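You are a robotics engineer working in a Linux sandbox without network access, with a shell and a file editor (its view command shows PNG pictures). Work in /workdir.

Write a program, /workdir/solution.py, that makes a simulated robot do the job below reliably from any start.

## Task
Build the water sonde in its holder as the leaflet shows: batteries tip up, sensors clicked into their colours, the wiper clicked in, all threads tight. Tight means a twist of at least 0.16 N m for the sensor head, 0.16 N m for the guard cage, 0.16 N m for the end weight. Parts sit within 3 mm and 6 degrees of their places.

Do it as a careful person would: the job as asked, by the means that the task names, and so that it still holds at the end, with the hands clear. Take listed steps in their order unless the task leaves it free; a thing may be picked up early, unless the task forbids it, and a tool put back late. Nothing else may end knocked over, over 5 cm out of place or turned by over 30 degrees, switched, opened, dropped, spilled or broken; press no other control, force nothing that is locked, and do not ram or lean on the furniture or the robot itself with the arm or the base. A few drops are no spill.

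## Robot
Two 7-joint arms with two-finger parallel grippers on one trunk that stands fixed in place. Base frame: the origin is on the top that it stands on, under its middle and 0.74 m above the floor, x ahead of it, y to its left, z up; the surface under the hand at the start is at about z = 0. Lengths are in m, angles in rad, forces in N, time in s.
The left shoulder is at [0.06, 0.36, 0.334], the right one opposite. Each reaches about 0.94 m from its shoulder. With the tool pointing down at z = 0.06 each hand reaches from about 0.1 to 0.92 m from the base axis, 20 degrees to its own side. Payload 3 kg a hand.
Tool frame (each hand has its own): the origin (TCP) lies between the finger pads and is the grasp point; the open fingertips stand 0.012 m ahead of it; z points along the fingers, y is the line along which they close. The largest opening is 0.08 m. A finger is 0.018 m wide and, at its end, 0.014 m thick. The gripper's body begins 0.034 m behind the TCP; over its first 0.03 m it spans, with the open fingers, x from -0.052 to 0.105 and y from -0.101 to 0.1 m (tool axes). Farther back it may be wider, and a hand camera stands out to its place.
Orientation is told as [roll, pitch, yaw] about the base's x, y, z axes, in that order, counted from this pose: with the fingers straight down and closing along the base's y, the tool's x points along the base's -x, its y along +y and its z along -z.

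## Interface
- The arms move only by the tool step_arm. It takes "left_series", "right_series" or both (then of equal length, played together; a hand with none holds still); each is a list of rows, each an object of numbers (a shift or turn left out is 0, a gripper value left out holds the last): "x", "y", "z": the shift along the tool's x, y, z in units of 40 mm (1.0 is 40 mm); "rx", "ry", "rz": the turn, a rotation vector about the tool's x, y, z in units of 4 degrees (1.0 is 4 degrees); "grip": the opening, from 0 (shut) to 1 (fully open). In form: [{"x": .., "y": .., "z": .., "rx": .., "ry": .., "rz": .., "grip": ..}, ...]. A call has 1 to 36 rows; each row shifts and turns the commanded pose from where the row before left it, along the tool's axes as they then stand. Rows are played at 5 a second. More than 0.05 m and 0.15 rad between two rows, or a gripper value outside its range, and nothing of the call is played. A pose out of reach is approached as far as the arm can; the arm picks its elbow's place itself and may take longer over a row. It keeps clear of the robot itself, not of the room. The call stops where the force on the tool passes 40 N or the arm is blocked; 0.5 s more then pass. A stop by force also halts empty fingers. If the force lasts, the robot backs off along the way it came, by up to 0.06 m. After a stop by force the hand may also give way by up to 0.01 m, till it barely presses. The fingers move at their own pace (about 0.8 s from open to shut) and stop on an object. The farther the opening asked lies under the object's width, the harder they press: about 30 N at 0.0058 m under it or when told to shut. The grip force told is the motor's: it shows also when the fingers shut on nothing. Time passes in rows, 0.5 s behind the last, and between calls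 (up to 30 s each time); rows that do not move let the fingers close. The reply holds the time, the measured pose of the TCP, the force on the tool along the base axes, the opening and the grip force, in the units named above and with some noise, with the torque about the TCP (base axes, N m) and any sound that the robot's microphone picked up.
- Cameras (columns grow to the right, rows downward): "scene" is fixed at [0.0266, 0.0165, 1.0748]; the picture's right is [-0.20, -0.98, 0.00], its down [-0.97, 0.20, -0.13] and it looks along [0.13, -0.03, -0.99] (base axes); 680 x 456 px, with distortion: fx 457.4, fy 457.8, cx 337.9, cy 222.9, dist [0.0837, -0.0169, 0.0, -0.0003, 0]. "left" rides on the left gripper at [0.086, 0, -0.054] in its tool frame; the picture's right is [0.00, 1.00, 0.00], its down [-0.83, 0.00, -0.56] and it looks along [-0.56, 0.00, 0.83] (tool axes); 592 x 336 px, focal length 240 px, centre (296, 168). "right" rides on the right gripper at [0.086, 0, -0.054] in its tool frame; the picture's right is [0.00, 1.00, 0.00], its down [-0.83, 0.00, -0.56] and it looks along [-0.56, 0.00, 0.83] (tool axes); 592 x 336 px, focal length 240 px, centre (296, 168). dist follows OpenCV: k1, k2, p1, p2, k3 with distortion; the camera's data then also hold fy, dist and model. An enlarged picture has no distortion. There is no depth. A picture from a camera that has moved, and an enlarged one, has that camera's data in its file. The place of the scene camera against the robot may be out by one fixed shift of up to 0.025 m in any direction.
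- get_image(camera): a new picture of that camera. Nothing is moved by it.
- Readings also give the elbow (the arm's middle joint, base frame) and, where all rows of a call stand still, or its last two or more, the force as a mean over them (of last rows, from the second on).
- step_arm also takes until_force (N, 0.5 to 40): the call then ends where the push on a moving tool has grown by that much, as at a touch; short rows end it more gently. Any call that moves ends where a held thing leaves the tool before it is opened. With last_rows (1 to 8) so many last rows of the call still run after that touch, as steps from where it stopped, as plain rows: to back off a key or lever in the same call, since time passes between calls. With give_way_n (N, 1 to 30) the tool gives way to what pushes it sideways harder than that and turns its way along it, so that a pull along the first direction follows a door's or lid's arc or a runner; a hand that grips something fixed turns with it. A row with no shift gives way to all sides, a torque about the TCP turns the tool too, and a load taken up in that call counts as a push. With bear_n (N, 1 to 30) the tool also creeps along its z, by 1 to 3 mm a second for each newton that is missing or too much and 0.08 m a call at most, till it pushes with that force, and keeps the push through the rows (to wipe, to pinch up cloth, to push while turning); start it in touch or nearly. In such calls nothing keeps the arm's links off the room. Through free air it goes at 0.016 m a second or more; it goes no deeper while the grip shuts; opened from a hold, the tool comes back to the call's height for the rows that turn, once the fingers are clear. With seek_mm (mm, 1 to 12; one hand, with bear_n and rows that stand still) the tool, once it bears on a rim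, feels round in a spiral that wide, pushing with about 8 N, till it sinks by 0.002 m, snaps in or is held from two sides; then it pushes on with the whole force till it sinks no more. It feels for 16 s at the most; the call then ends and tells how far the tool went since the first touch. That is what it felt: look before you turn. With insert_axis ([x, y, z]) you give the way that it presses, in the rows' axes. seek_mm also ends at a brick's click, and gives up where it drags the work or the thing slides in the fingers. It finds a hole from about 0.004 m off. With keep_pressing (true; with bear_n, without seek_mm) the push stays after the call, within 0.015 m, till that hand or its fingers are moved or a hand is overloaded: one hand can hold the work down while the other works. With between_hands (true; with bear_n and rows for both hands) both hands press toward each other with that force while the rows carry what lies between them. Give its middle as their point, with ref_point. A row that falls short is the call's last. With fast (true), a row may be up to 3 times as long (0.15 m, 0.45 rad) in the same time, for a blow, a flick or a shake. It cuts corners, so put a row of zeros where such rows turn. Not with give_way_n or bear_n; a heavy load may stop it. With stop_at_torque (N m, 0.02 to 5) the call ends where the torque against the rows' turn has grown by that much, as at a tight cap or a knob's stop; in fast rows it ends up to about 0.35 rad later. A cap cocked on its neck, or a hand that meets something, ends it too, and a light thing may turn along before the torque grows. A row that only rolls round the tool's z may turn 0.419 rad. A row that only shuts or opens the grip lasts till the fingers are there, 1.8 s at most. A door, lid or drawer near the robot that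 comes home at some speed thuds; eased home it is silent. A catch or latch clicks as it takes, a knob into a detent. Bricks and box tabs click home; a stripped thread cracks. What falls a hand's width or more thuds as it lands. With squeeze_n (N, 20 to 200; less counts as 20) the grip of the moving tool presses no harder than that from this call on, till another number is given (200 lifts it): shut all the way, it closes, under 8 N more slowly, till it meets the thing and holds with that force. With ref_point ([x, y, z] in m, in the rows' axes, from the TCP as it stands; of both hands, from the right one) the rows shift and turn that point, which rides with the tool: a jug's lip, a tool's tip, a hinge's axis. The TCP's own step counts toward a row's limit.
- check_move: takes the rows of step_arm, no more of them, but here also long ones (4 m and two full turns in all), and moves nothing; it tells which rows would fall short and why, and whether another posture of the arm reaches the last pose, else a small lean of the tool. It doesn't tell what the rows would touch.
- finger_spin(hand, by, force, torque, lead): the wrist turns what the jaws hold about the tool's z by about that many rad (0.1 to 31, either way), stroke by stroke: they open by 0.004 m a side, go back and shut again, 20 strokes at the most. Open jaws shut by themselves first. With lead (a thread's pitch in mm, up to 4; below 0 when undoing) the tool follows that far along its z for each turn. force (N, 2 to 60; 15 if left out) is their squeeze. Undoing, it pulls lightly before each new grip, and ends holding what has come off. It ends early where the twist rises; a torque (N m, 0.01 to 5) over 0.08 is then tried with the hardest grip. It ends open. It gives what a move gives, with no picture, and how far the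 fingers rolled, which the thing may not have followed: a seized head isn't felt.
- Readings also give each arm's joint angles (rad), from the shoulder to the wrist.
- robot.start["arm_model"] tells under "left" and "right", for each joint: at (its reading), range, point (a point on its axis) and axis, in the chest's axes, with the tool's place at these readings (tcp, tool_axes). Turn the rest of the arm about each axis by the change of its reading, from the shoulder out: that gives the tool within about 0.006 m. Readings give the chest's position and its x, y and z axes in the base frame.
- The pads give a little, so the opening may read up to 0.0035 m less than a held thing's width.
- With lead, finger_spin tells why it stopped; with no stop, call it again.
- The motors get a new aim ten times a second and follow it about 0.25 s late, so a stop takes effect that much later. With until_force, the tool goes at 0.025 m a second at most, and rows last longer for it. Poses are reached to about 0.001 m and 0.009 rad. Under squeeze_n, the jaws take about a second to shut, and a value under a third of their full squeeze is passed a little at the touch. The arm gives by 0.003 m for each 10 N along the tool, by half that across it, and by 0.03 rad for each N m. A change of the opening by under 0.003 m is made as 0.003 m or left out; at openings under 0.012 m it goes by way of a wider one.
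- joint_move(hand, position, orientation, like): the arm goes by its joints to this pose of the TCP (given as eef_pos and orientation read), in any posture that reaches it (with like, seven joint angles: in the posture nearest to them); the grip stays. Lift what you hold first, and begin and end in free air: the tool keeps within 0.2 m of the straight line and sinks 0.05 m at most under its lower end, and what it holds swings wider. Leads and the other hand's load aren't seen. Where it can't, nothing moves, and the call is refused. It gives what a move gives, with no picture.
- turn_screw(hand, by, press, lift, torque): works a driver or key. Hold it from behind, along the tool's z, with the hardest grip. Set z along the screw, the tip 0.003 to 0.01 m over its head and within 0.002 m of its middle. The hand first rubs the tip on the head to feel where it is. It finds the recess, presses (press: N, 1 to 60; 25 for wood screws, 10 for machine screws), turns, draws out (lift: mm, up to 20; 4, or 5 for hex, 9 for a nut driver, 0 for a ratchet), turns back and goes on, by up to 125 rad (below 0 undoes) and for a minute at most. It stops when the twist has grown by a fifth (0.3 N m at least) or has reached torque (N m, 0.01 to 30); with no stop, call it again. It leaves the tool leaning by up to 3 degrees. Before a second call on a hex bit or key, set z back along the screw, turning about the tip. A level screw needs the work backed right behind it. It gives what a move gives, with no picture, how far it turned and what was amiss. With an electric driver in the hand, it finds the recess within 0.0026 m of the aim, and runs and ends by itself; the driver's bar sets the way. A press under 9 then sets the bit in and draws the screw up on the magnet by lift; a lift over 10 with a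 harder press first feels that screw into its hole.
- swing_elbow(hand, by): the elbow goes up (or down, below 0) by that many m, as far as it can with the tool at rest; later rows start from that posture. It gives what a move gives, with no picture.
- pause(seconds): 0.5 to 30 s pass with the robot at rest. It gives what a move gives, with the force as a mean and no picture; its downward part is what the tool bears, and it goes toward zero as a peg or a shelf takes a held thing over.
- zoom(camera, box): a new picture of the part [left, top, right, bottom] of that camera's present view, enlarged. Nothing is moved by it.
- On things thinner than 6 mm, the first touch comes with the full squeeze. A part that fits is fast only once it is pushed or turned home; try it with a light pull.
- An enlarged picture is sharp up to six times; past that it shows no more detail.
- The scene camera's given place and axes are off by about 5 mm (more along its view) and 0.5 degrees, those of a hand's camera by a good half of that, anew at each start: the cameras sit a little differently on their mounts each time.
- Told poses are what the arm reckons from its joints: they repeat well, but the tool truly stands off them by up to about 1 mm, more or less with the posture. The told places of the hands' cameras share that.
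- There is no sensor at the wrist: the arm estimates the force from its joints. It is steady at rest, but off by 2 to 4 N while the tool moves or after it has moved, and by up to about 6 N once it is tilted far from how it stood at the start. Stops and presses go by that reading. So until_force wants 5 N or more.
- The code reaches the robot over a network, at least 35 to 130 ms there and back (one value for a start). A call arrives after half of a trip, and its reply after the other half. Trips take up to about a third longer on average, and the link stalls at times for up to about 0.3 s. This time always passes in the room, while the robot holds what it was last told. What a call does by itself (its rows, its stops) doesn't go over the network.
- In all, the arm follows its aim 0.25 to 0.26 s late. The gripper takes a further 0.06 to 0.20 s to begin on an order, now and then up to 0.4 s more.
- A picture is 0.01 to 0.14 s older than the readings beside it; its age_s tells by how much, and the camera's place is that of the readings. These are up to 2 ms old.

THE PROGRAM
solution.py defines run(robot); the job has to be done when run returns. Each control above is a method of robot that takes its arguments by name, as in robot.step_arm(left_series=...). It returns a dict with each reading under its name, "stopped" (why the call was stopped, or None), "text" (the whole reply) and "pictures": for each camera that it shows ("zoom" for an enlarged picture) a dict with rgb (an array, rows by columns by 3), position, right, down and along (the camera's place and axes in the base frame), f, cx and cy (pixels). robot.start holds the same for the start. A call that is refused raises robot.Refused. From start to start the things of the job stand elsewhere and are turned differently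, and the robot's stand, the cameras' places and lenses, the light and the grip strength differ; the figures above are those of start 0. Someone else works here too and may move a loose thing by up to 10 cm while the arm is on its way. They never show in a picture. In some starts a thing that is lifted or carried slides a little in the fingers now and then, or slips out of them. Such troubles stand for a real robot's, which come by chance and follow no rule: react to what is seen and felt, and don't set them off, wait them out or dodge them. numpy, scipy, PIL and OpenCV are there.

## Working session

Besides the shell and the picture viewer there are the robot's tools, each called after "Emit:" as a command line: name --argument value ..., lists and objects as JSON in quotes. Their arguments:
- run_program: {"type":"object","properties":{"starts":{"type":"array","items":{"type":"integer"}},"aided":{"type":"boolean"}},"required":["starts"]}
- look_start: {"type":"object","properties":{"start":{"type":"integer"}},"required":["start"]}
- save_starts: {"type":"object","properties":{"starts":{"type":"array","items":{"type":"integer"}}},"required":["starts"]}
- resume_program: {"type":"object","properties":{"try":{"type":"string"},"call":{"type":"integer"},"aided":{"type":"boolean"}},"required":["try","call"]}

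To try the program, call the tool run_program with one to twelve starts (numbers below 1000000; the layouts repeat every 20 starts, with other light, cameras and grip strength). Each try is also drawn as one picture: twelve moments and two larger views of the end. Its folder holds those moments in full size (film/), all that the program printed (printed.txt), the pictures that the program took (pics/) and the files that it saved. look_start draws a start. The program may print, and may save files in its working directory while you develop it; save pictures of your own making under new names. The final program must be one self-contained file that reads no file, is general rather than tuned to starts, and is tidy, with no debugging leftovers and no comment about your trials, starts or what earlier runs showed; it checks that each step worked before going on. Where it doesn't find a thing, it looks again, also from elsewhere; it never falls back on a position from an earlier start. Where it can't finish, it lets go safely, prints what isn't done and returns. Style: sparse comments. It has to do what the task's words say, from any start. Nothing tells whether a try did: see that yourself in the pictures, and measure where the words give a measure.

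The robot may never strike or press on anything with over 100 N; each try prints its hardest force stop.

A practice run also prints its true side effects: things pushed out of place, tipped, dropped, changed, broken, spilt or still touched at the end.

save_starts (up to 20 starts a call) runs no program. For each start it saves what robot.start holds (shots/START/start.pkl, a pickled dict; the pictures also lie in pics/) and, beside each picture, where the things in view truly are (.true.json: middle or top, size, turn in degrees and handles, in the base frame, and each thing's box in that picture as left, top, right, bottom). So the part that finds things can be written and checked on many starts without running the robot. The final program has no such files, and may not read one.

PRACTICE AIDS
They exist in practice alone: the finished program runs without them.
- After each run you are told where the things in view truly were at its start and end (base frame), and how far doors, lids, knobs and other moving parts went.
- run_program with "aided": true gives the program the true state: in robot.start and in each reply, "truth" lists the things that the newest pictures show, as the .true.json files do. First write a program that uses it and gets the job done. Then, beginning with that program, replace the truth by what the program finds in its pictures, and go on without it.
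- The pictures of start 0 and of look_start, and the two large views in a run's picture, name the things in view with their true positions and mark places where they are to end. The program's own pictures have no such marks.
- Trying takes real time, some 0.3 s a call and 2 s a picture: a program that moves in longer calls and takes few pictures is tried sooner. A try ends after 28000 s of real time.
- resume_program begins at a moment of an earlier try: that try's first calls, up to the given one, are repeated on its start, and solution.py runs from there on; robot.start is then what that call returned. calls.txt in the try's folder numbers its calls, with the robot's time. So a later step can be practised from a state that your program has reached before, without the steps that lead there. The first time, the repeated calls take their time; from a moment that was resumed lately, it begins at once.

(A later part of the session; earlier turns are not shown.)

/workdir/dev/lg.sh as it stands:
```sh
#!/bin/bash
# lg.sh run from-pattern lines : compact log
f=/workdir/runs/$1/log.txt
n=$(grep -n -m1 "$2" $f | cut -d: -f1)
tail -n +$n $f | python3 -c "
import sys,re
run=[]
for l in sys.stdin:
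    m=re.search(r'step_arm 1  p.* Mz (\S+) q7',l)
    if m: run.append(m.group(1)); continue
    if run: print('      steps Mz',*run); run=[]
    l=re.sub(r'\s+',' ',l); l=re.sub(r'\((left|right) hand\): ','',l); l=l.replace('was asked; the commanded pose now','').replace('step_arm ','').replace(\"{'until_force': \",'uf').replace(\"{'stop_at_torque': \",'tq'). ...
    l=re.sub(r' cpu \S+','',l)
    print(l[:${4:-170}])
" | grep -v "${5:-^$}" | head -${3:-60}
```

Emit:
run_program --starts '[100,102,103,104,105,106,107,108,110,111]' --aided true

```text
start 100: the program ran to its end; ended at 1357 s after 754 calls; force stops 0; side effects: none; picture: runs/033_start100/film.png
truly, at the start (base frame, m): battery housing middle [0.11, 0.22, 0.037], turned -62.0 degrees; green battery middle [0.226, 0.195, 0.025], turned -17.0 degrees; green battery middle [0.426, -0.026, 0.025], turned -160.0 degrees; green battery middle [0.451, 0.222, 0.025], turned -110.0 degrees; green battery middle [0.374, 0.037, 0.025], turned -11.0 degrees; drying capsule middle [0.266, 0.25, 0.036], turned -89.0 degrees; sensor head middle [0.126, 0.12, 0.029], turned -100.0 degrees; acidity sensor middle [0.345, -0.163, 0.032], turned -118.0 degrees; conductivity sensor middle [0.374, -0.229, 0.036], turned -118.0 degrees; oxygen sensor middle [0.324, -0.203, 0.04], turned -118.0 degrees; turbidity sensor middle [0.394, -0.189, 0.044], turned -118.0 degrees; wiper middle [0.2, -0.373, 0.006], turned 138.0 degrees; guard cage middle [0.134, 0.018, 0.029], turned 8.0 degrees; end weight middle [0.357, 0.116, 0.01], turned -92.0 degrees; leaflet middle [0.584, -0.036, 0.133], turned -93.0 degrees; cell block middle [0.265, 0.295, 0.012], turned -89.0 degrees
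truly, at the end (base frame, m): battery housing middle [0.28, 0.0, 0.045], turned -90.0 degrees; green battery middle [0.264, 0.001, 0.073], turned -170.0 degrees; green battery middle [0.28, 0.016, 0.073], turned -35.0 degrees; green battery middle [0.295, 0.0, 0.073], turned 14.0 degrees; sensor head middle [0.28, 0.0, 0.099], turned -165.0 degrees; acidity sensor middle [0.264, -0.004, 0.144], turned -41.0 degrees; conductivity sensor middle [0.284, -0.016, 0.148], turned 23.0 degrees; oxygen sensor middle [0.296, 0.005, 0.152], turned -73.0 degrees; turbidity sensor middle [0.275, 0.016, 0.156], turned -44.0 degrees; wiper middle [0.28, 0.0, 0.164], turned 15.0 degrees; guard cage middle [0.28, 0.0, 0.165], turned -177.0 degrees; end weight middle [0.28, 0.0, 0.218], turned -121.0 degrees
Trying again: the battery housing left the right hand.
Trying again: the battery left the right hand.
Trying again: the guard cage has its plain end down.
The sonde is built.

start 102: the program ran to its end; ended at 1262 s after 633 calls; force stops 0; side effects: none; picture: runs/033_start102/film.png
truly, at the start (base frame, m): battery housing middle [0.409, 0.059, 0.037], turned -65.0 degrees; green battery middle [0.134, 0.111, 0.025], turned 10.0 degrees; green battery middle [0.307, 0.175, 0.025], turned -96.0 degrees; green battery middle [0.34, 0.133, 0.025], turned -35.0 degrees; green battery middle [0.403, 0.159, 0.025], turned 26.0 degrees; drying capsule middle [0.297, 0.32, 0.036], turned -97.0 degrees; sensor head middle [0.106, 0.189, 0.029], turned 84.0 degrees; acidity sensor middle [0.249, -0.183, 0.032], turned -100.0 degrees; conductivity sensor middle [0.296, -0.237, 0.036], turned -100.0 degrees; oxygen sensor middle [0.241, -0.227,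 0.04], turned -100.0 degrees; turbidity sensor middle [0.304, -0.193, 0.044], turned -100.0 degrees; wiper middle [0.275, -0.348, 0.006], turned -89.0 degrees; guard cage middle [0.405, -0.124, 0.029], turned 94.0 degrees; end weight middle [0.108, 0.045, 0.01], turned -169.0 degrees; leaflet middle [0.586, 0.078, 0.133], turned -88.0 degrees; sample bottle middle [0.66, -0.37, 0.068], turned -107.0 degrees
truly, at the end (base frame, m): battery housing middle [0.28, 0.05, 0.045], turned -89.0 degrees; green battery middle [0.265, 0.05, 0.073], turned -18.0 degrees; sensor head middle [0.28, 0.05, 0.099], turned 15.0 degrees; acidity sensor middle [0.296, 0.054, 0.144], turned 66.0 degrees; conductivity sensor middle [0.276, 0.066, 0.148], turned 5.0 degrees; oxygen sensor middle [0.264, 0.045, 0.152], turned 15.0 degrees; turbidity sensor middle [0.285, 0.034, 0.156], turned 20.0 degrees; wiper middle [0.28, 0.05, 0.164], turned -163.0 degrees; guard cage middle [0.28, 0.05, 0.165], turned -44.0 degrees; end weight middle [0.108, 0.045, 0.01], turned -169.0 degrees
Trying again: the battery left the right hand.
Trying again: the battery left the right hand.
Trying again: no hand can get at the end weight.
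Trying again: no hand can get at the end weight.
Trying again: no hand can get at the end weight.
Trying again: no hand can get at the end weight.
Trying again: no hand can get at the end weight.
Trying again: no hand can get at the end weight.
Trying again: no hand can get at the end weight.
Trying again: no hand can get at the end weight.
Trying again: no hand can get at the end weight.
Trying again: no hand can get at the end weight.
Stopped: the end weight could not be fitted.
Not done: end weight.

start 103: the program ran to its end; ended at 1152 s after 655 calls; force stops 0; side effects: none; picture: runs/033_start103/film.png
truly, at the start (base frame, m): battery housing middle [0.458, 0.075, 0.037], turned -113.0 degrees; green battery middle [0.403, 0.292, 0.025], turned 9.0 degrees; green battery middle [0.447, -0.016, 0.025], turned -96.0 degrees; green battery middle [0.098, 0.181, 0.025], turned 22.0 degrees; green battery middle [0.441, 0.239, 0.025], turned 147.0 degrees; drying capsule middle [0.28, 0.191, 0.036], turned -108.0 degrees; sensor head middle [0.161, 0.045, 0.029], turned -3.0 degrees; acidity sensor middle [0.248, -0.279, 0.032], turned -102.0 degrees; conductivity sensor middle [0.294, -0.335, 0.036], turned -102.0 degrees; oxygen sensor middle [0.239, -0.323, 0.04], turned -102.0 degrees; turbidity sensor middle [0.303, -0.291, 0.044], turned -102.0 degrees; wiper middle [0.354, -0.137, 0.006], turned -73.0 degrees; guard cage middle [0.412, -0.289, 0.029], turned -127.0 degrees; end weight middle [0.17, -0.158, 0.01], turned 32.0 degrees; leaflet middle [0.638, -0.061, 0.133], turned -93.0 degrees; sample bottle middle [0.71, -0.42, 0.068], turned -107.0 degrees
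truly, at the end (base frame, m): battery housing middle [0.33, 0.0, 0.045], turned -90.0 degrees; sensor head middle [0.33, 0.0, 0.099], turned -30.0 degrees; acidity sensor middle [0.344, -0.008, 0.144], turned -148.0 degrees; conductivity sensor middle [0.338, 0.014, 0.148], turned -26.0 degrees; oxygen sensor middle [0.315, 0.008, 0.152], turned 19.0 degrees; turbidity sensor middle [0.322, -0.014, 0.156], turned 78.0 degrees; wiper middle [0.33, 0.0, 0.164], turned -29.0 degrees; guard cage middle [0.33, 0.0, 0.165], turned 15.0 degrees; end weight middle [0.33, 0.0, 0.218], turned 62.0 degrees
The sonde is built.

start 104: the program ran to its end; ended at 1245 s after 699 calls; force stops 0; side effects: none; picture: runs/033_start104/film.png
truly, at the start (base frame, m): battery housing middle [0.253, 0.283, 0.037], turned 44.0 degrees; green battery middle [0.569, 0.1, 0.025], turned -74.0 degrees; green battery middle [0.462, 0.01, 0.025], turned 38.0 degrees; green battery middle [0.419, -0.057, 0.025], turned 53.0 degrees; green battery middle [0.114, 0.177, 0.025], turned -6.0 degrees; drying capsule middle [0.374, 0.072, 0.036], turned -99.0 degrees; sensor head middle [0.519, -0.149, 0.029], turned -112.0 degrees; acidity sensor middle [0.306, -0.438, 0.032], turned -72.0 degrees; conductivity sensor middle [0.373, -0.463, 0.036], turned -72.0 degrees; oxygen sensor middle [0.32, -0.48, 0.04], turned -72.0 degrees; turbidity sensor middle [0.359, -0.42, 0.044], turned -72.0 degrees; wiper middle [0.5, -0.471, 0.006], turned 111.0 degrees; guard cage middle [0.339, -0.319, 0.029], turned -106.0 degrees; end weight middle [0.196, -0.189, 0.01], turned 101.0 degrees; leaflet middle [0.673, -0.187, 0.133], turned -89.0 degrees; sensor block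 middle [0.347, -0.471, 0.015], turned -72.0 degrees
truly, at the end (base frame, m): battery housing middle [0.38, -0.15, 0.045], turned 0.0 degrees; green battery middle [0.38, -0.135, 0.073], turned -75.0 degrees; sensor head middle [0.38, -0.15, 0.099], turned -180.0 degrees; acidity sensor middle [0.363, -0.15, 0.144], turned 138.0 degrees; conductivity sensor middle [0.38, -0.167, 0.148], turned -86.0 degrees; oxygen sensor middle [0.396, -0.15, 0.152], turned -12.0 degrees; turbidity sensor middle [0.38, -0.134, 0.156], turned -56.0 degrees; wiper middle [0.38, -0.15, 0.164], turned -179.0 degrees; guard cage middle [0.38, -0.15, 0.165], turned -144.0 degrees; end weight middle [0.38, -0.15, 0.218], turned 117.0 degrees
Trying again: the guard cage has its plain end down.
The sonde is built.

start 105: the program ran to its end; ended at 558 s after 316 calls; force stops 0; side effects: none; picture: runs/033_start105/film.png
truly, at the start (base frame, m): battery housing middle [0.364, 0.329, 0.037], turned -157.0 degrees; green battery middle [0.399, 0.557, 0.025], turned 156.0 degrees; green battery middle [0.411, 0.254, 0.025], turned -157.0 degrees; green battery middle [0.482, 0.215, 0.025], turned -100.0 degrees; green battery middle [0.162, 0.495, 0.025], turned -36.0 degrees; drying capsule middle [0.505, 0.406, 0.036], turned -82.0 degrees; sensor head middle [0.312, 0.044, 0.029], turned 70.0 degrees; acidity sensor middle [0.371, -0.045, 0.032], turned -106.0 degrees; conductivity sensor middle [0.412, -0.104, 0.036], turned -106.0 degrees; oxygen sensor middle [0.358, -0.088, 0.04], turned -106.0 degrees; turbidity sensor middle [0.424, -0.06, 0.044], turned -106.0 degrees; wiper middle [0.208, 0.072, 0.006], turned -132.0 degrees; guard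 cage middle [0.274, -0.293, 0.029], turned 117.0 degrees; end weight middle [0.252, -0.075, 0.01], turned 128.0 degrees; leaflet middle [0.686, 0.044, 0.133], turned -91.0 degrees; cell block middle [0.499, 0.451, 0.012], turned -82.0 degrees
truly, at the end (base frame, m): battery housing middle [0.38, 0.149, 0.045], turned 180.0 degrees; green battery middle [0.38, 0.134, 0.073], turned 5.0 degrees; green battery middle [0.34, 0.021, 0.007], turned -55.0 degrees; green battery middle [0.395, 0.149, 0.073], turned 96.0 degrees; green battery middle [0.365, 0.149, 0.073], turned -80.0 degrees; drying capsule middle [0.38, 0.15, 0.079], turned -142.0 degrees; sensor head middle [0.311, 0.044, 0.029], turned 70.0 degrees; acidity sensor middle [0.371, -0.045, 0.032], turned -106.0 degrees; conductivity sensor middle [0.412, -0.104, 0.036], turned -106.0 degrees; oxygen sensor middle [0.358, -0.088, 0.04], turned -106.0 degrees; turbidity sensor middle [0.424, -0.06, 0.044], turned -106.0 degrees; wiper middle [0.208, 0.072, 0.006], turned -132.0 degrees; guard cage middle [0.274, -0.293, 0.029], turned 117.0 degrees; end weight middle [0.252, -0.075, 0.01], turned 128.0 degrees
Trying again: the battery housing left the right hand.
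Trying again: the battery is not where it was.
Trying again: no hand can get at the battery.
Trying again: no hand can get at the battery.
Trying again: no hand can get at the battery.
Trying again: no hand can get at the battery.
Trying again: no hand can get at the battery.
Trying again: no hand can get at the battery.
Trying again: no hand can get at the battery.
Trying again: no hand can get at the battery.
Trying again: no hand can get at the battery.
Stopped: the battery could not be fitted.
Not done: battery, sensor head, red sensor, yellow sensor, green sensor, white sensor, wiper, guard cage, end weight.

start 106: the program ran to its end; ended at 1069 s after 556 calls; force stops 0; side effects: none; picture: runs/033_start106/film.png
truly, at the start (base frame, m): battery housing middle [0.439, 0.156, 0.037], turned -44.0 degrees; green battery middle [0.226, 0.023, 0.025], turned 81.0 degrees; green battery middle [0.17, 0.327, 0.025], turned 172.0 degrees; green battery middle [0.294, 0.107, 0.025], turned 131.0 degrees; green battery middle [0.109, 0.186, 0.025], turned 100.0 degrees; drying capsule middle [0.318, 0.172, 0.036], turned -82.0 degrees; sensor head middle [0.177, -0.04, 0.029], turned 56.0 degrees; acidity sensor middle [0.347, -0.21, 0.032], turned -59.0 degrees; conductivity sensor middle [0.418, -0.22, 0.036], turned -59.0 degrees; oxygen sensor middle [0.37, -0.249, 0.04], turned -59.0 degrees; turbidity sensor middle [0.395, -0.181, 0.044], turned -59.0 degrees; wiper middle [0.214, -0.19, 0.006], turned -47.0 degrees; guard cage middle [0.439, 0.036, 0.029], turned -53.0 degrees; end weight middle [0.424, -0.077, 0.01], turned 106.0 degrees; leaflet middle [0.637, 0.011, 0.133], turned -91.0 degrees; sensor block middle [0.394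, -0.234, 0.015], turned -59.0 degrees
truly, at the end (base frame, m): battery housing middle [0.33, 0.0, 0.045], turned -89.0 degrees; sensor head middle [0.33, 0.0, 0.099], turned 46.0 degrees; acidity sensor middle [0.342, 0.012, 0.144], turned 0.0 degrees; conductivity sensor middle [0.318, 0.011, 0.148], turned 32.0 degrees; oxygen sensor middle [0.337, -0.314, 0.006], turned -40.0 degrees; turbidity sensor middle [0.395, -0.181, 0.044], turned -59.0 degrees; wiper middle [0.214, -0.19, 0.006], turned -47.0 degrees; guard cage middle [0.439, 0.036, 0.029], turned -53.0 degrees; end weight middle [0.424, -0.077, 0.01], turned 106.0 degrees
Trying again: the battery is not where it was.
Trying again: the battery is not where it was.
Trying again: the battery is not where it was.
Trying again: the battery is not where it was.
Trying again: the sensor head is not where it was.
Trying again: the green sensor is not in its seat.
Trying again: no hand can get at the green sensor.
Trying again: no hand can get at the green sensor.
Trying again: no hand can get at the green sensor.
Trying again: no hand can get at the green sensor.
Trying again: no hand can get at the green sensor.
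Trying again: no hand can get at the green sensor.
Trying again: no hand can get at the green sensor.
Trying again: no hand can get at the green sensor.
Trying again: no hand can get at the green sensor.
Stopped: the green sensor could not be fitted.
Not done: green sensor, white sensor, wiper, guard cage, end weight.

start 107: the program ran to its end; ended at 1364 s after 739 calls; force stops 0; side effects: none; picture: runs/033_start107/film.png
truly, at the start (base frame, m): battery housing middle [0.496, 0.12, 0.037], turned -33.0 degrees; green battery middle [0.205, 0.166, 0.025], turned -88.0 degrees; green battery middle [0.27, 0.369, 0.025], turned 8.0 degrees; green battery middle [0.206, -0.006, 0.025], turned 108.0 degrees; green battery middle [0.259, 0.042, 0.025], turned -102.0 degrees; drying capsule middle [0.481, 0.259, 0.036], turned -103.0 degrees; sensor head middle [0.299, 0.177, 0.029], turned 1.0 degrees; acidity sensor middle [0.294, -0.142, 0.032], turned -89.0 degrees; conductivity sensor middle [0.351, -0.186, 0.036], turned -89.0 degrees; oxygen sensor middle [0.295, -0.187, 0.04], turned -89.0 degrees; turbidity sensor middle [0.35, -0.141, 0.044], turned -89.0 degrees; wiper middle [0.287, -0.007, 0.006], turned 136.0 degrees; guard cage middle [0.406, -0.044, 0.029], turned 22.0 degrees; end weight middle [0.211, -0.335, 0.01], turned 53.0 degrees; cell block middle [0.492, 0.302, 0.012], turned -103.0 degrees; leaflet middle [0.681, 0.083, 0.133], turned -88.0 degrees
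truly, at the end (base frame, m): battery housing middle [0.38, 0.05, 0.045], turned -89.0 degrees; sensor head middle [0.38, 0.05, 0.099], turned -44.0 degrees; acidity sensor middle [0.392, 0.038, 0.144], turned -163.0 degrees; conductivity sensor middle [0.392, 0.062, 0.148], turned 47.0 degrees; oxygen sensor middle [0.368, 0.061, 0.152], turned -13.0 degrees; turbidity sensor middle [0.369, 0.038, 0.156], turned 2.0 degrees; wiper middle [0.38, 0.05, 0.164], turned 137.0 degrees; guard cage middle [0.38, 0.05, 0.165], turned 95.0 degrees; end weight middle [0.38, 0.05, 0.218], turned 10.0 degrees
Trying again: the right arm finds no way.
Trying again: the guard cage has its plain end down.
The sonde is built.

start 108: the program ran to its end; ended at 1265 s after 683 calls; force stops 0; side effects: none; picture: runs/033_start108/film.png
truly, at the start (base frame, m): battery housing middle [0.343, -0.089, 0.037], turned 121.0 degrees; green battery middle [0.21, 0.159, 0.025], turned 70.0 degrees; green battery middle [0.382, 0.161, 0.025], turned 66.0 degrees; green battery middle [0.146, 0.137, 0.025], turned 45.0 degrees; green battery middle [0.357, 0.416, 0.025], turned 154.0 degrees; drying capsule middle [0.246, 0.261, 0.036], turned -89.0 degrees; sensor head middle [0.277, 0.155, 0.029], turned 98.0 degrees; acidity sensor middle [0.242, -0.245, 0.032], turned -90.0 degrees; conductivity sensor middle [0.298, -0.29, 0.036], turned -90.0 degrees; oxygen sensor middle [0.242, -0.29, 0.04], turned -90.0 degrees; turbidity sensor middle [0.298, -0.245, 0.044], turned -90.0 degrees; wiper middle [0.142, 0.042, 0.006], turned -48.0 degrees; guard cage middle [0.155, -0.212, 0.029], turned 79.0 degrees; end weight middle [0.393, -0.223, 0.01],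 turned -129.0 degrees; leaflet middle [0.551, 0.059, 0.133], turned -83.0 degrees; sample bottle middle [0.66, -0.42, 0.068], turned -107.0 degrees
truly, at the end (base frame, m): battery housing middle [0.28, 0.0, 0.045], turned 91.0 degrees; sensor head middle [0.28, 0.0, 0.099], turned 61.0 degrees; acidity sensor middle [0.288, 0.014, 0.144], turned -151.0 degrees; conductivity sensor middle [0.266, 0.008, 0.148], turned -16.0 degrees; oxygen sensor middle [0.272, -0.015, 0.152], turned 137.0 degrees; turbidity sensor middle [0.294, -0.008, 0.156], turned -75.0 degrees; wiper middle [0.28, 0.0, 0.164], turned -116.0 degrees; guard cage middle [0.28, 0.0, 0.165], turned 151.0 degrees; end weight middle [0.28, 0.0, 0.218], turned -127.0 degrees
Trying again: the guard cage has its plain end down.
The sonde is built.

start 110: the program ran to its end; ended at 1109 s after 611 calls; force stops 0; side effects: none; picture: runs/033_start110/film.png
truly, at the start (base frame, m): battery housing middle [0.181, 0.063, 0.037], turned 97.0 degrees; green battery middle [0.33, 0.178, 0.025], turned -33.0 degrees; green battery middle [0.477, 0.117, 0.025], turned 59.0 degrees; green battery middle [0.614, 0.188, 0.025], turned 86.0 degrees; green battery middle [0.393, 0.248, 0.025], turned 111.0 degrees; drying capsule middle [0.337, 0.026, 0.036], turned -119.0 degrees; sensor head middle [0.302, -0.22, 0.029], turned 14.0 degrees; acidity sensor middle [0.246, -0.326, 0.032], turned -88.0 degrees; conductivity sensor middle [0.304, -0.369, 0.036], turned -88.0 degrees; oxygen sensor middle [0.248, -0.371, 0.04], turned -88.0 degrees; turbidity sensor middle [0.302, -0.324, 0.044], turned -88.0 degrees; wiper middle [0.443, -0.319, 0.006], turned -165.0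 degrees; guard cage middle [0.477, -0.514, 0.029], turned 60.0 degrees; end weight middle [0.489, -0.016, 0.01], turned 111.0 degrees; leaflet middle [0.679, -0.122, 0.133], turned -95.0 degrees; sensor block middle [0.276, -0.37, 0.015], turned -88.0 degrees
truly, at the end (base frame, m): battery housing middle [0.38, -0.1, 0.045], turned 91.0 degrees; green battery middle [0.396, -0.1, 0.073], turned -61.0 degrees; sensor head middle [0.38, -0.1, 0.099], turned 62.0 degrees; acidity sensor middle [0.388, -0.085, 0.144], turned -71.0 degrees; conductivity sensor middle [0.365, -0.092, 0.148], turned 48.0 degrees; oxygen sensor middle [0.372, -0.114, 0.152], turned 20.0 degrees; turbidity sensor middle [0.395, -0.108, 0.156], turned 154.0 degrees; wiper middle [0.38, -0.1, 0.164], turned -120.0 degrees; guard cage middle [0.38, -0.1, 0.165], turned -163.0 degrees; end weight middle [0.38, -0.1, 0.218], turned 130.0 degrees
The sonde is built.

start 111: the program ran to its end; ended at 569 s after 290 calls; force stops 0; side effects: none; picture: runs/033_start111/film.png
truly, at the start (base frame, m): battery housing middle [0.196, 0.054, 0.037], turned -114.0 degrees; green battery middle [0.185, 0.177, 0.025], turned -135.0 degrees; green battery middle [0.245, 0.191, 0.025], turned -47.0 degrees; green battery middle [0.584, 0.142, 0.025], turned -50.0 degrees; green battery middle [0.464, 0.149, 0.025], turned -109.0 degrees; drying capsule middle [0.37, 0.135, 0.036], turned -90.0 degrees; sensor head middle [0.261, -0.12, 0.029], turned 153.0 degrees; acidity sensor middle [0.224, -0.355, 0.032], turned -63.0 degrees; conductivity sensor middle [0.295, -0.369, 0.036], turned -63.0 degrees; oxygen sensor middle [0.245, -0.395, 0.04], turned -63.0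 degrees; turbidity sensor middle [0.274, -0.329, 0.044], turned -63.0 degrees; wiper middle [0.469, -0.358, 0.006], turned -173.0 degrees; guard cage middle [0.508, -0.101, 0.029], turned 70.0 degrees; end weight middle [0.336, -0.25, 0.01], turned 174.0 degrees; leaflet middle [0.682, -0.097, 0.133], turned -91.0 degrees; sample bottle middle [0.76, -0.52, 0.068], turned -107.0 degrees
truly, at the end (base frame, m): battery housing middle [0.38, -0.1, 0.045], turned -179.0 degrees; green battery middle [0.38, -0.085, 0.073], turned -99.0 degrees; green battery middle [0.365, -0.1, 0.073], turned -62.0 degrees; sensor head middle [0.38, -0.1, 0.099], turned -165.0 degrees; acidity sensor middle [0.224, -0.355, 0.032], turned -63.0 degrees; conductivity sensor middle [0.295, -0.369, 0.036], turned -63.0 degrees; oxygen sensor middle [0.245, -0.395, 0.04], turned -63.0 degrees; turbidity sensor middle [0.274, -0.329, 0.044], turned -63.0 degrees; wiper middle [0.469, -0.358, 0.006], turned -173.0 degrees; guard cage middle [0.508, -0.101, 0.029], turned 70.0 degrees; end weight middle [0.336, -0.25, 0.01], turned 174.0 degrees
Trying again: no hand can get at the red sensor.
Trying again: no hand can get at the red sensor.
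Trying again: no hand can get at the red sensor.
Trying again: no hand can get at the red sensor.
Trying again: no hand can get at the red sensor.
Trying again: no hand can get at the red sensor.
Trying again: no hand can get at the red sensor.
Trying again: no hand can get at the red sensor.
Trying again: no hand can get at the red sensor.
Trying again: no hand can get at the red sensor.
Stopped: the red sensor could not be fitted.
Not done: red sensor, yellow sensor, green sensor, white sensor, wiper, guard cage, end weight.
```

```bash
cd /workdir; n=$(grep -n "build battery$" runs/033_start105/log.txt | sed -n 2p | cut -d: -f1); grep -n "build \|TROUBLE" runs/033_start105/log.txt | cut -c1-120 | head -16; tail -n 62 runs/033_start105/log.txt | sed 's/  */ /g' | cut -c1-190 | head -48
```

```text
32:[97 149s] build battery housing
42:[105 174s] !! TROUBLE in insert : the battery housing left the right hand
58:[157 274s] build drying capsule
68:[181 310s] build battery
78:[205 352s] build battery
89:[232 402s] build battery
99:[257 452s] build battery
102:[266 472s] !! TROUBLE in fetch : the battery is not where it was
121:[313 546s] !! TROUBLE in plan_pick : no hand can get at the battery
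122:[313 546s] !! TROUBLE in plan_pick : no hand can get at the battery
123:[313 546s] !! TROUBLE in plan_pick : no hand can get at the battery
124:[313 546s] !! TROUBLE in plan_pick : no hand can get at the battery
125:[313 546s] !! TROUBLE in plan_pick : no hand can get at the battery
126:[313 546s] !! TROUBLE in plan_pick : no hand can get at the battery
127:[313 546s] !! TROUBLE in plan_pick : no hand can get at the battery
128:[313 546s] !! TROUBLE in plan_pick : no hand can get at the battery
[185 316s] fit 47 green battery 0.85 moved [-0.1 0. 0. ] err [ 0.7 -0.7 0. ] tilt 0.0/0 yaw 0/-100
[192 331s] held 48 battery 0.95 0.95 0 hold [ 2.1 0. 46.9] d [-0.9 0. -1.1] deg [-0. -1.1 -0. ] err [-0.9 -0.1 -0.6] tilt 1.3/0 yaw -180/96
[192 331s] fit 48 battery housing 0.85 moved [-0.3 0.3 0. ] err [0.8 0. 0. ] tilt 0.0/0 yaw -90/180
[195 335s] held 49 battery 0.85 0.85 0 hold [ 2.2 -0.1 46.5] d [ 0.2 -0.1 -0.4] deg [ 0.1 0.2 -0. ] err [-0.5 -0.2 -0.1] tilt 0.2/1 yaw -180/96
[195 335s] fit 49 battery housing 0.89 moved [-0.3 -0. 0. ] err [ 0.4 -0. 0. ] tilt 0.0/0 yaw -90/180
[204 352s] l step_arm 15 {'until_force': 8} p [400. 148.7 111. ] F [-1.2 0.4 1.5] Mz 0.08 q7 -2.583 w 0.0 g 25.9 row 14 (left hand): TOUCH was asked; the commanded pose now 
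[205 352s] touch_top battery high 1.0 cpu 0.1
[205 352s] build battery
[205 352s] plan_pick battery left end [403.3 557.8 48. ] yaw -150 cost 0.76 q [-0.5 -0.1 0. 2.7 0. 0.5 -3.1](0.003, (0, 0), 0.02) cpu 0.5
[209 358s] best battery 0.90 [400. 557.1 0. ] up 1 cpu 0.0
[209 358s] fit 50 green battery 0.91 moved [-0.3 -0.1 0. ] err [ 0.7 -0. 0. ] tilt 0.0/0 yaw 0/156
[217 377s] held 51 battery 0.89 0.89 0 hold [-4.4 -0.2 48.2] d [-1.4 -0.2 0.2] deg [ 0.1 -1.4 0. ] err [ 1. 0.1 -0.1] tilt 1.4/0 yaw 60/5
[217 377s] fit 51 battery housing 0.85 moved [ 0.3 -0.1 0. ] err [ 0.7 -0.1 0. ] tilt 0.0/0 yaw -90/180
[220 380s] held 52 battery 0.78 0.78 0 hold [-3.7 -0. 48.3] d [0.7 0.2 0.2] deg [-0.1 0.7 -0. ] err [ 0.8 -0.1 -0.2] tilt 0.7/2 yaw 60/5
[220 380s] fit 52 battery housing 0.86 moved [0.3 0.3 0. ] err [1. 0.2 0. ] tilt 0.0/0 yaw -90/180
[225 388s] l step_arm 17 {'until_force': 8} p [379.4 131.1 96.3] F [-1.3 -0.1 1.9] Mz 0.1 q7 1.655 w 0.0132 g 34.1 row 17 (left hand): TOUCH was asked; the commanded pose now 
[231 401s] l step_arm 14 {'until_force': 8} p [381.7 129.3 110.9] F [-0.7 -1.1 1.9] Mz -0.02 q7 -0.955 w 0.0 g 24.8 row 12 (left hand): TOUCH was asked; the commanded pose now 
[232 402s] touch_top battery high 0.9 cpu 0.1
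[232 402s] build battery
[232 402s] plan_pick battery left end [161.9 490.9 48. ] yaw 52 cost 2.44 q [-0.9 -0.3 0. 3. 0. 1.2 0. ](0.003, (0, 42), 0.02) cpu 7.4
[237 416s] best battery 0.92 [163. 495.6 0. ] up 1 cpu 0.0
[237 416s] fit 53 green battery 0.82 moved [ 0. -0.1 0. ] err [1. 0.5 0. ] tilt 0.0/0 yaw 0/-36
[244 430s] held 54 battery 0.79 0.79 0 hold [-34.4 0.2 34.1] d [-0. 0.2 0.4] deg [-0.1 -0.3 -0. ] err [ 0.6 -0.6 -0.4] tilt 0.3/1 yaw 0/-81
[244 430s] fit 54 battery housing 0.80 moved [ 0.3 -0.1 0. ] err [1.3 0. 0. ] tilt 0.0/0 yaw -90/180
[247 434s] held 55 battery 0.83 0.86 2 hold [-34.4 0.2 34.1] d [-0. -0. -0.] deg [-0.1 -0.1 -0. ] err [ 0.6 -0. -0.9] tilt 0.1/0 yaw -0/-81
[247 434s] fit 55 battery housing 0.79 moved [ 0.1 -0.1 0. ] err [ 1.4 -0. 0. ] tilt 0.0/0 yaw -90/180
[256 451s] l step_arm 19 {'until_force': 8} p [362. 148.4 111. ] F [1.1 0.2 2.1] Mz 0.11 q7 0.621 w 0.0 g 25.1 row 17 (left hand): TOUCH was asked; the commanded pose now 
[257 452s] touch_top battery high 1.0 cpu 0.1
[257 452s] build battery
[257 452s] plan_pick battery right end [416.1 254.1 48. ] yaw 30 cost 1.04 q [ 1. 0.7 -0. 1.5 0. 0.9 0.5](-0.003, (0, 0), 0.02) cpu 0.6
[266 472s] best battery 0.00 cpu 0.0
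[266 472s] !! TROUBLE in fetch : the battery is not where it was
[266 472s] search battery
[274 488s] best battery 0.00 cpu 0.0
[277 491s] best battery 0.00 cpu 0.0
[277 491s] survey 
[293 508s] best block 0.92 [499.8 449.1 0. ] up 1 cpu 1.2
[293 508s] best block 0.90 [387.3 -99.9 0. ] up 1 cpu 1.2
[293 508s] best sensor head 0.77 [314.4 40.7 0. ] up 1 cpu 0.3
[293 508s] best guard cage 0.76 [ 258.7 -246.5 29. ] up 0 cpu 0.7
[293 508s] best end weight 0.86 [257.6 -78.9 0. ] up 1 cpu 0.1
[293 508s] best red sensor 0.88 [369.8 -46.8 5. ] up 1 cpu 0.1
[293 508s] best yellow sensor 0.83 [ 415.1 -105.9 5. ] up 1 cpu 0.1
[293 508s] best green sensor 0.86 [361.1 -90.2 5. ] up 1 cpu 0.1
[293 508s] best white sensor 0.87 [423. -61.1 5. ] up 1 cpu 0.1
[293 508s] best battery 0.36 [350.3 17.7 0. ] up 1 cpu 0.1
[293 508s] best wiper 0.71 [240.7 39. 4.8] up 0 cpu 2.3
[293 508s] best battery 0.59 [317.2 6.5 7. ] up 0 cpu 0.4
```

View /workdir/runs/033_start105/film.png

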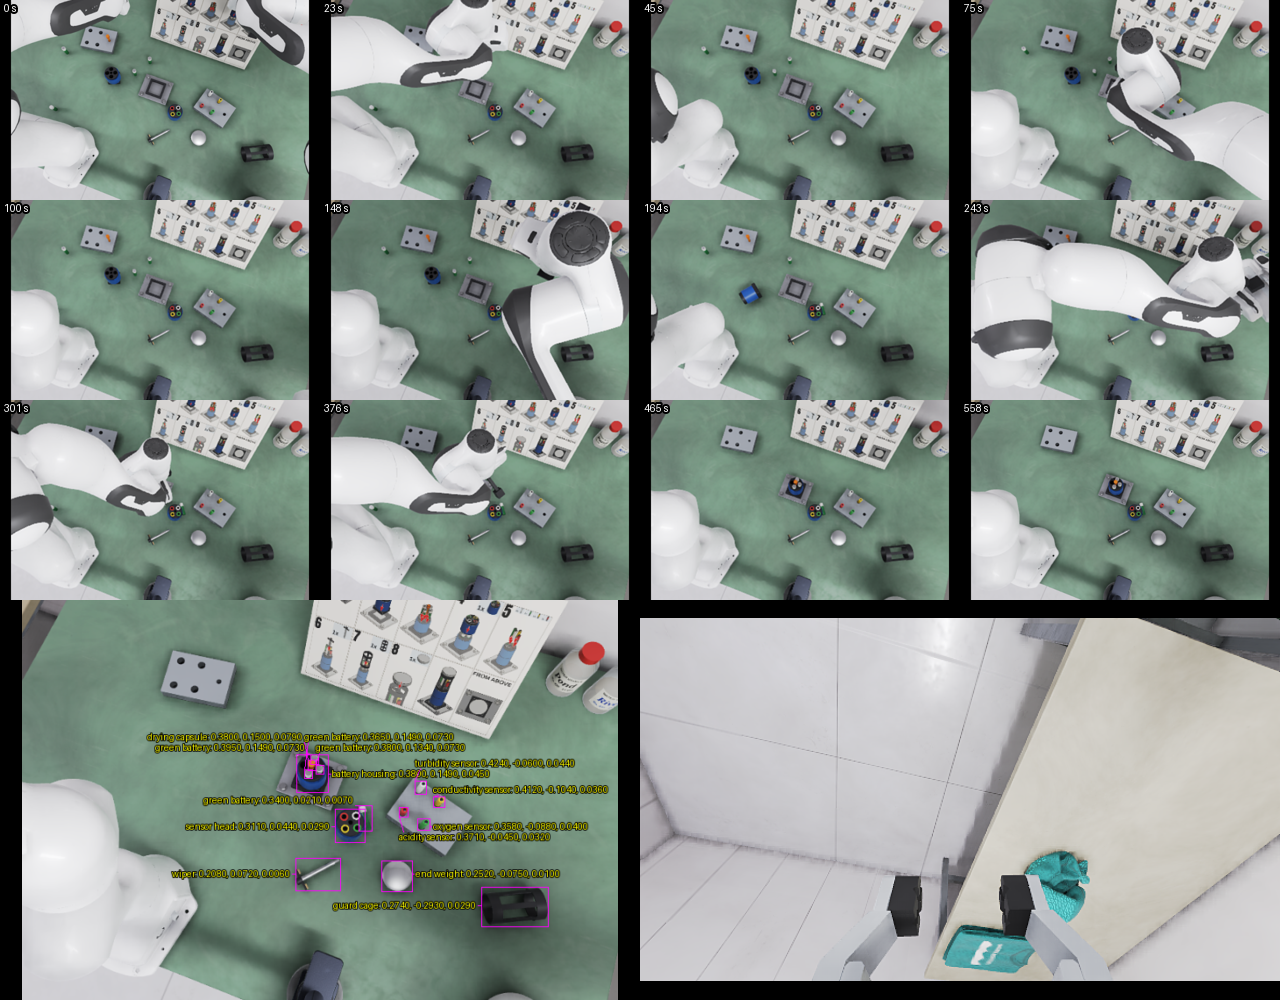

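```bash
cd /workdir && grep -n "TROUBLE" runs/033_start106/log.txt | cut -c1-120 | head -7; bash dev/lg.sh 033_start106 "build green sensor" 26 190; echo; bash dev/lg.sh 033_start106 "the battery is not where" 34 150 "fit \|held "
```

```text
98:[226 385s] !! TROUBLE in fetch : the battery is not where it was
103:[242 425s] !! TROUBLE in fetch : the battery is not where it was
108:[260 467s] !! TROUBLE in fetch : the battery is not where it was
113:[277 508s] !! TROUBLE in fetch : the battery is not where it was
136:[340 654s] !! TROUBLE in fetch : the sensor head is not where it was
192:[491 938s] !! TROUBLE in touch_top : the green sensor is not in its seat
209:[551 1053s] !! TROUBLE in plan_pick : no hand can get at the green sensor
[465 897s] build green sensor 
[465 897s] plan_pick green sensor left end [ 373.2 -244.8 70. ] yaw 30 cost 0.31 q [ 1.1 0.6 -0. 1.7 0. 0.9 1.6](-0.003, (0, 0), 0.02) 
[469 902s] best green sensor 0.92 [ 369.8 -248.6 5. ] up 1 
[469 902s] fit 76 oxygen sensor 0.90 moved [-0.1 0.1 0. ] err [-0.3 0.5 -0.5] tilt 0.0/0 yaw 0/-59 
[476 917s] held 77 green sensor 0.64 0.64 0 hold [ 3. -0.3 64.9] d [ 0. -0.3 -0.1] deg [ 0.1 -0.1 -0. ] err [-0.5 0.5 0.9] tilt 0.1/0 yaw -89/-178 
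[476 917s] fit 77 sensor head 0.76 moved [-0.1 0.8 -0. ] err [-0.5 0.5 0.4] tilt 0.0/0 yaw 46/46 
[479 921s] held 78 green sensor 0.5 0.6 7 hold [-1.8 -0.7 70. ] d [-4.8 -0.4 5.1] deg [ 0.2 -4. -0. ] err [ 0.1 -2.2 -4.4] tilt 4.1/0 yaw -89/-178 
[479 921s] fit 78 sensor head 0.87 moved [-0.1 -0.2 0. ] err [-0.6 0.3 0.4] tilt 0.0/0 yaw 46/46 
[484 926s] l 7 uf8} p [317.9 -14.9 193.6] F [-0.2 2.1 1.3] Mz 0.08 q7 -0.524 w 0.011 g 32.1 row 6 TOUCH  l 
[491 938s] !! TROUBLE in touch_top : the green sensor is not in its seat 
[491 938s] search green sensor 
[498 955s] best green sensor 0.00 
[501 958s] best green sensor 0.00 
[501 958s] survey 
[521 984s] best block 0.87 [312.1 217. 0. ] up 1 
[521 984s] best block 0.68 [ 401.3 -227.6 0. ] up 1 
[521 984s] best guard cage 0.85 [468. -1.5 29. ] up 0 
[521 984s] best end weight 0.90 [424.1 -76.1 0. ] up 1 
[521 984s] best green sensor 0.71 [ 314.9 -339.7 6. ] up 0 
[521 984s] best white sensor 0.73 [ 396.1 -179.6 5. ] up 1 
[521 984s] best wiper 0.59 [ 250.2 -158.9 4.8] up 0 
[521 984s] best wiper 0.59 [ 250.2 -158.9 4.8] up 0 
[541 1026s] best wiper 0.65 [ 247.7 -157.6 4.8] up 0 
[541 1026s] plan_pick green sensor left end [ 326.4 -325.7 14.8] yaw -129 cost 1.25 q [ 1. 1. 0.4 1.2 -0.5 1.2 -0.8](0.0, (0, 12), 0.02) 
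[551 1053s] best green sensor 0.58 [ 373.6 -272.6 6. ] up 0 
[551 1053s] fit 97 oxygen sensor 0.35 moved [ 0.8 -0.4 0. ] err [13.3 16.3 0. ] tilt 90.0/90 yaw -40/-40 

[226 385s] !! TROUBLE in fetch : the battery is not where it was 
[226 385s] search battery 
[234 403s] best battery 0.85 [170. 327.3 0. ] up 1 
[234 403s] plan_pick battery right end [176.8 325.5 48. ] yaw -15 cost 4.75 q [0.9 0.8 0.3 1.5 0.8 1.2 1. ](np.float64(-0.007), (0, 58), 0.02) 
[242 425s] best battery 0.00 
[242 425s] !! TROUBLE in fetch : the battery is not where it was 
[242 425s] search battery 
[251 444s] best battery 0.87 [169.2 327.3 0. ] up 1 
[251 444s] plan_pick battery right end [176. 325.5 48. ] yaw -15 cost 4.80 q [0.9 0.8 0.3 1.5 0.8 1.2 1. ](np.float64(-0.007), (0, 58), 0.02) 
[260 467s] best battery 0.00 
[260 467s] !! TROUBLE in fetch : the battery is not where it was 
[260 467s] search battery 
[269 486s] best battery 0.84 [170. 328.1 0. ] up 1 
[269 486s] plan_pick battery right end [176.8 326.2 48. ] yaw -15 cost 4.76 q [0.9 0.8 0.3 1.5 0.8 1.2 1. ](np.float64(-0.007), (0, 58), 0.02) 
[277 508s] best battery 0.00 
[277 508s] !! TROUBLE in fetch : the battery is not where it was 
[277 508s] search battery 
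[286 528s] best battery 0.85 [170. 327.3 0. ] up 1 
[286 528s] plan_pick battery right end [176.8 325.5 48. ] yaw -15 cost 4.75 q [0.9 0.8 0.3 1.5 0.8 1.2 1. ](np.float64(-0.007), (0, 58), 0.02) 
[295 551s] best battery 0.89 [171.5 326.6 0. ] up 1 
[299 561s] plan_pick battery right end [ 420.4 -450.7 48. ] yaw -15 cost 1.27 q [-0.2 -0.1 -0. 2.8 -0. 0.5 0. ](-0.003, (0, 0), 0.02) 
[299 561s] plan_pick battery right end [ 492. -399.7 48. ] yaw 0 cost 0.94 q [-0.1 0. -0. 2.6 -0. 0.5 -0.1](-0.003, (0, 0), 0.02) 
[299 561s] put_down 
[303 593s] r 33 uf6} p [ 492.2 -405.5 48.8] F [-0.7 -0.8 3. ] Mz 0.5 q7 0.178 w 0.013 g 31.7 row 33 TOUCH  
[305 596s] plan_pick battery right end [ 491.6 -398.7 48.8] yaw 15 cost 0.92 q [-0.1 0. -0. 2.6 -0. 0.5 -0.4](-0.003, (0, 0), 0.02) 
[309 601s] best battery 0.92 [ 488. -398.7 0. ] up 1 
[325 626s] r 17 uf8} p [331. 17.5 95.8] F [-0.2 -0.4 1.5] Mz 0.18 q7 -0.595 w 0.0131 g 32.4 row 17 TOUCH  
[331 636s] r 15 uf8} p [331. 19.1 110.9] F [ 0.4 -0.5 1.9] Mz 0.14 q7 -0.595 w 0.0 g 23.8 row 13 TOUCH  
[332 637s] touch_top battery high 0.9 
[332 637s] build sensor head 
[332 637s] plan_pick sensor head left end [177.7 -37.7 40. ] yaw -180 cost 0.19 q [ 1.3 0. 0. 2.7 0. 0.5 -1.9](0.0, (0, 0), 0.02) 
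[340 654s] best sensor head 0.39 [180.7 -48.6 29. ] up 0 
[340 654s] !! TROUBLE in fetch : the sensor head is not where it was 
[340 654s] search sensor head 
```

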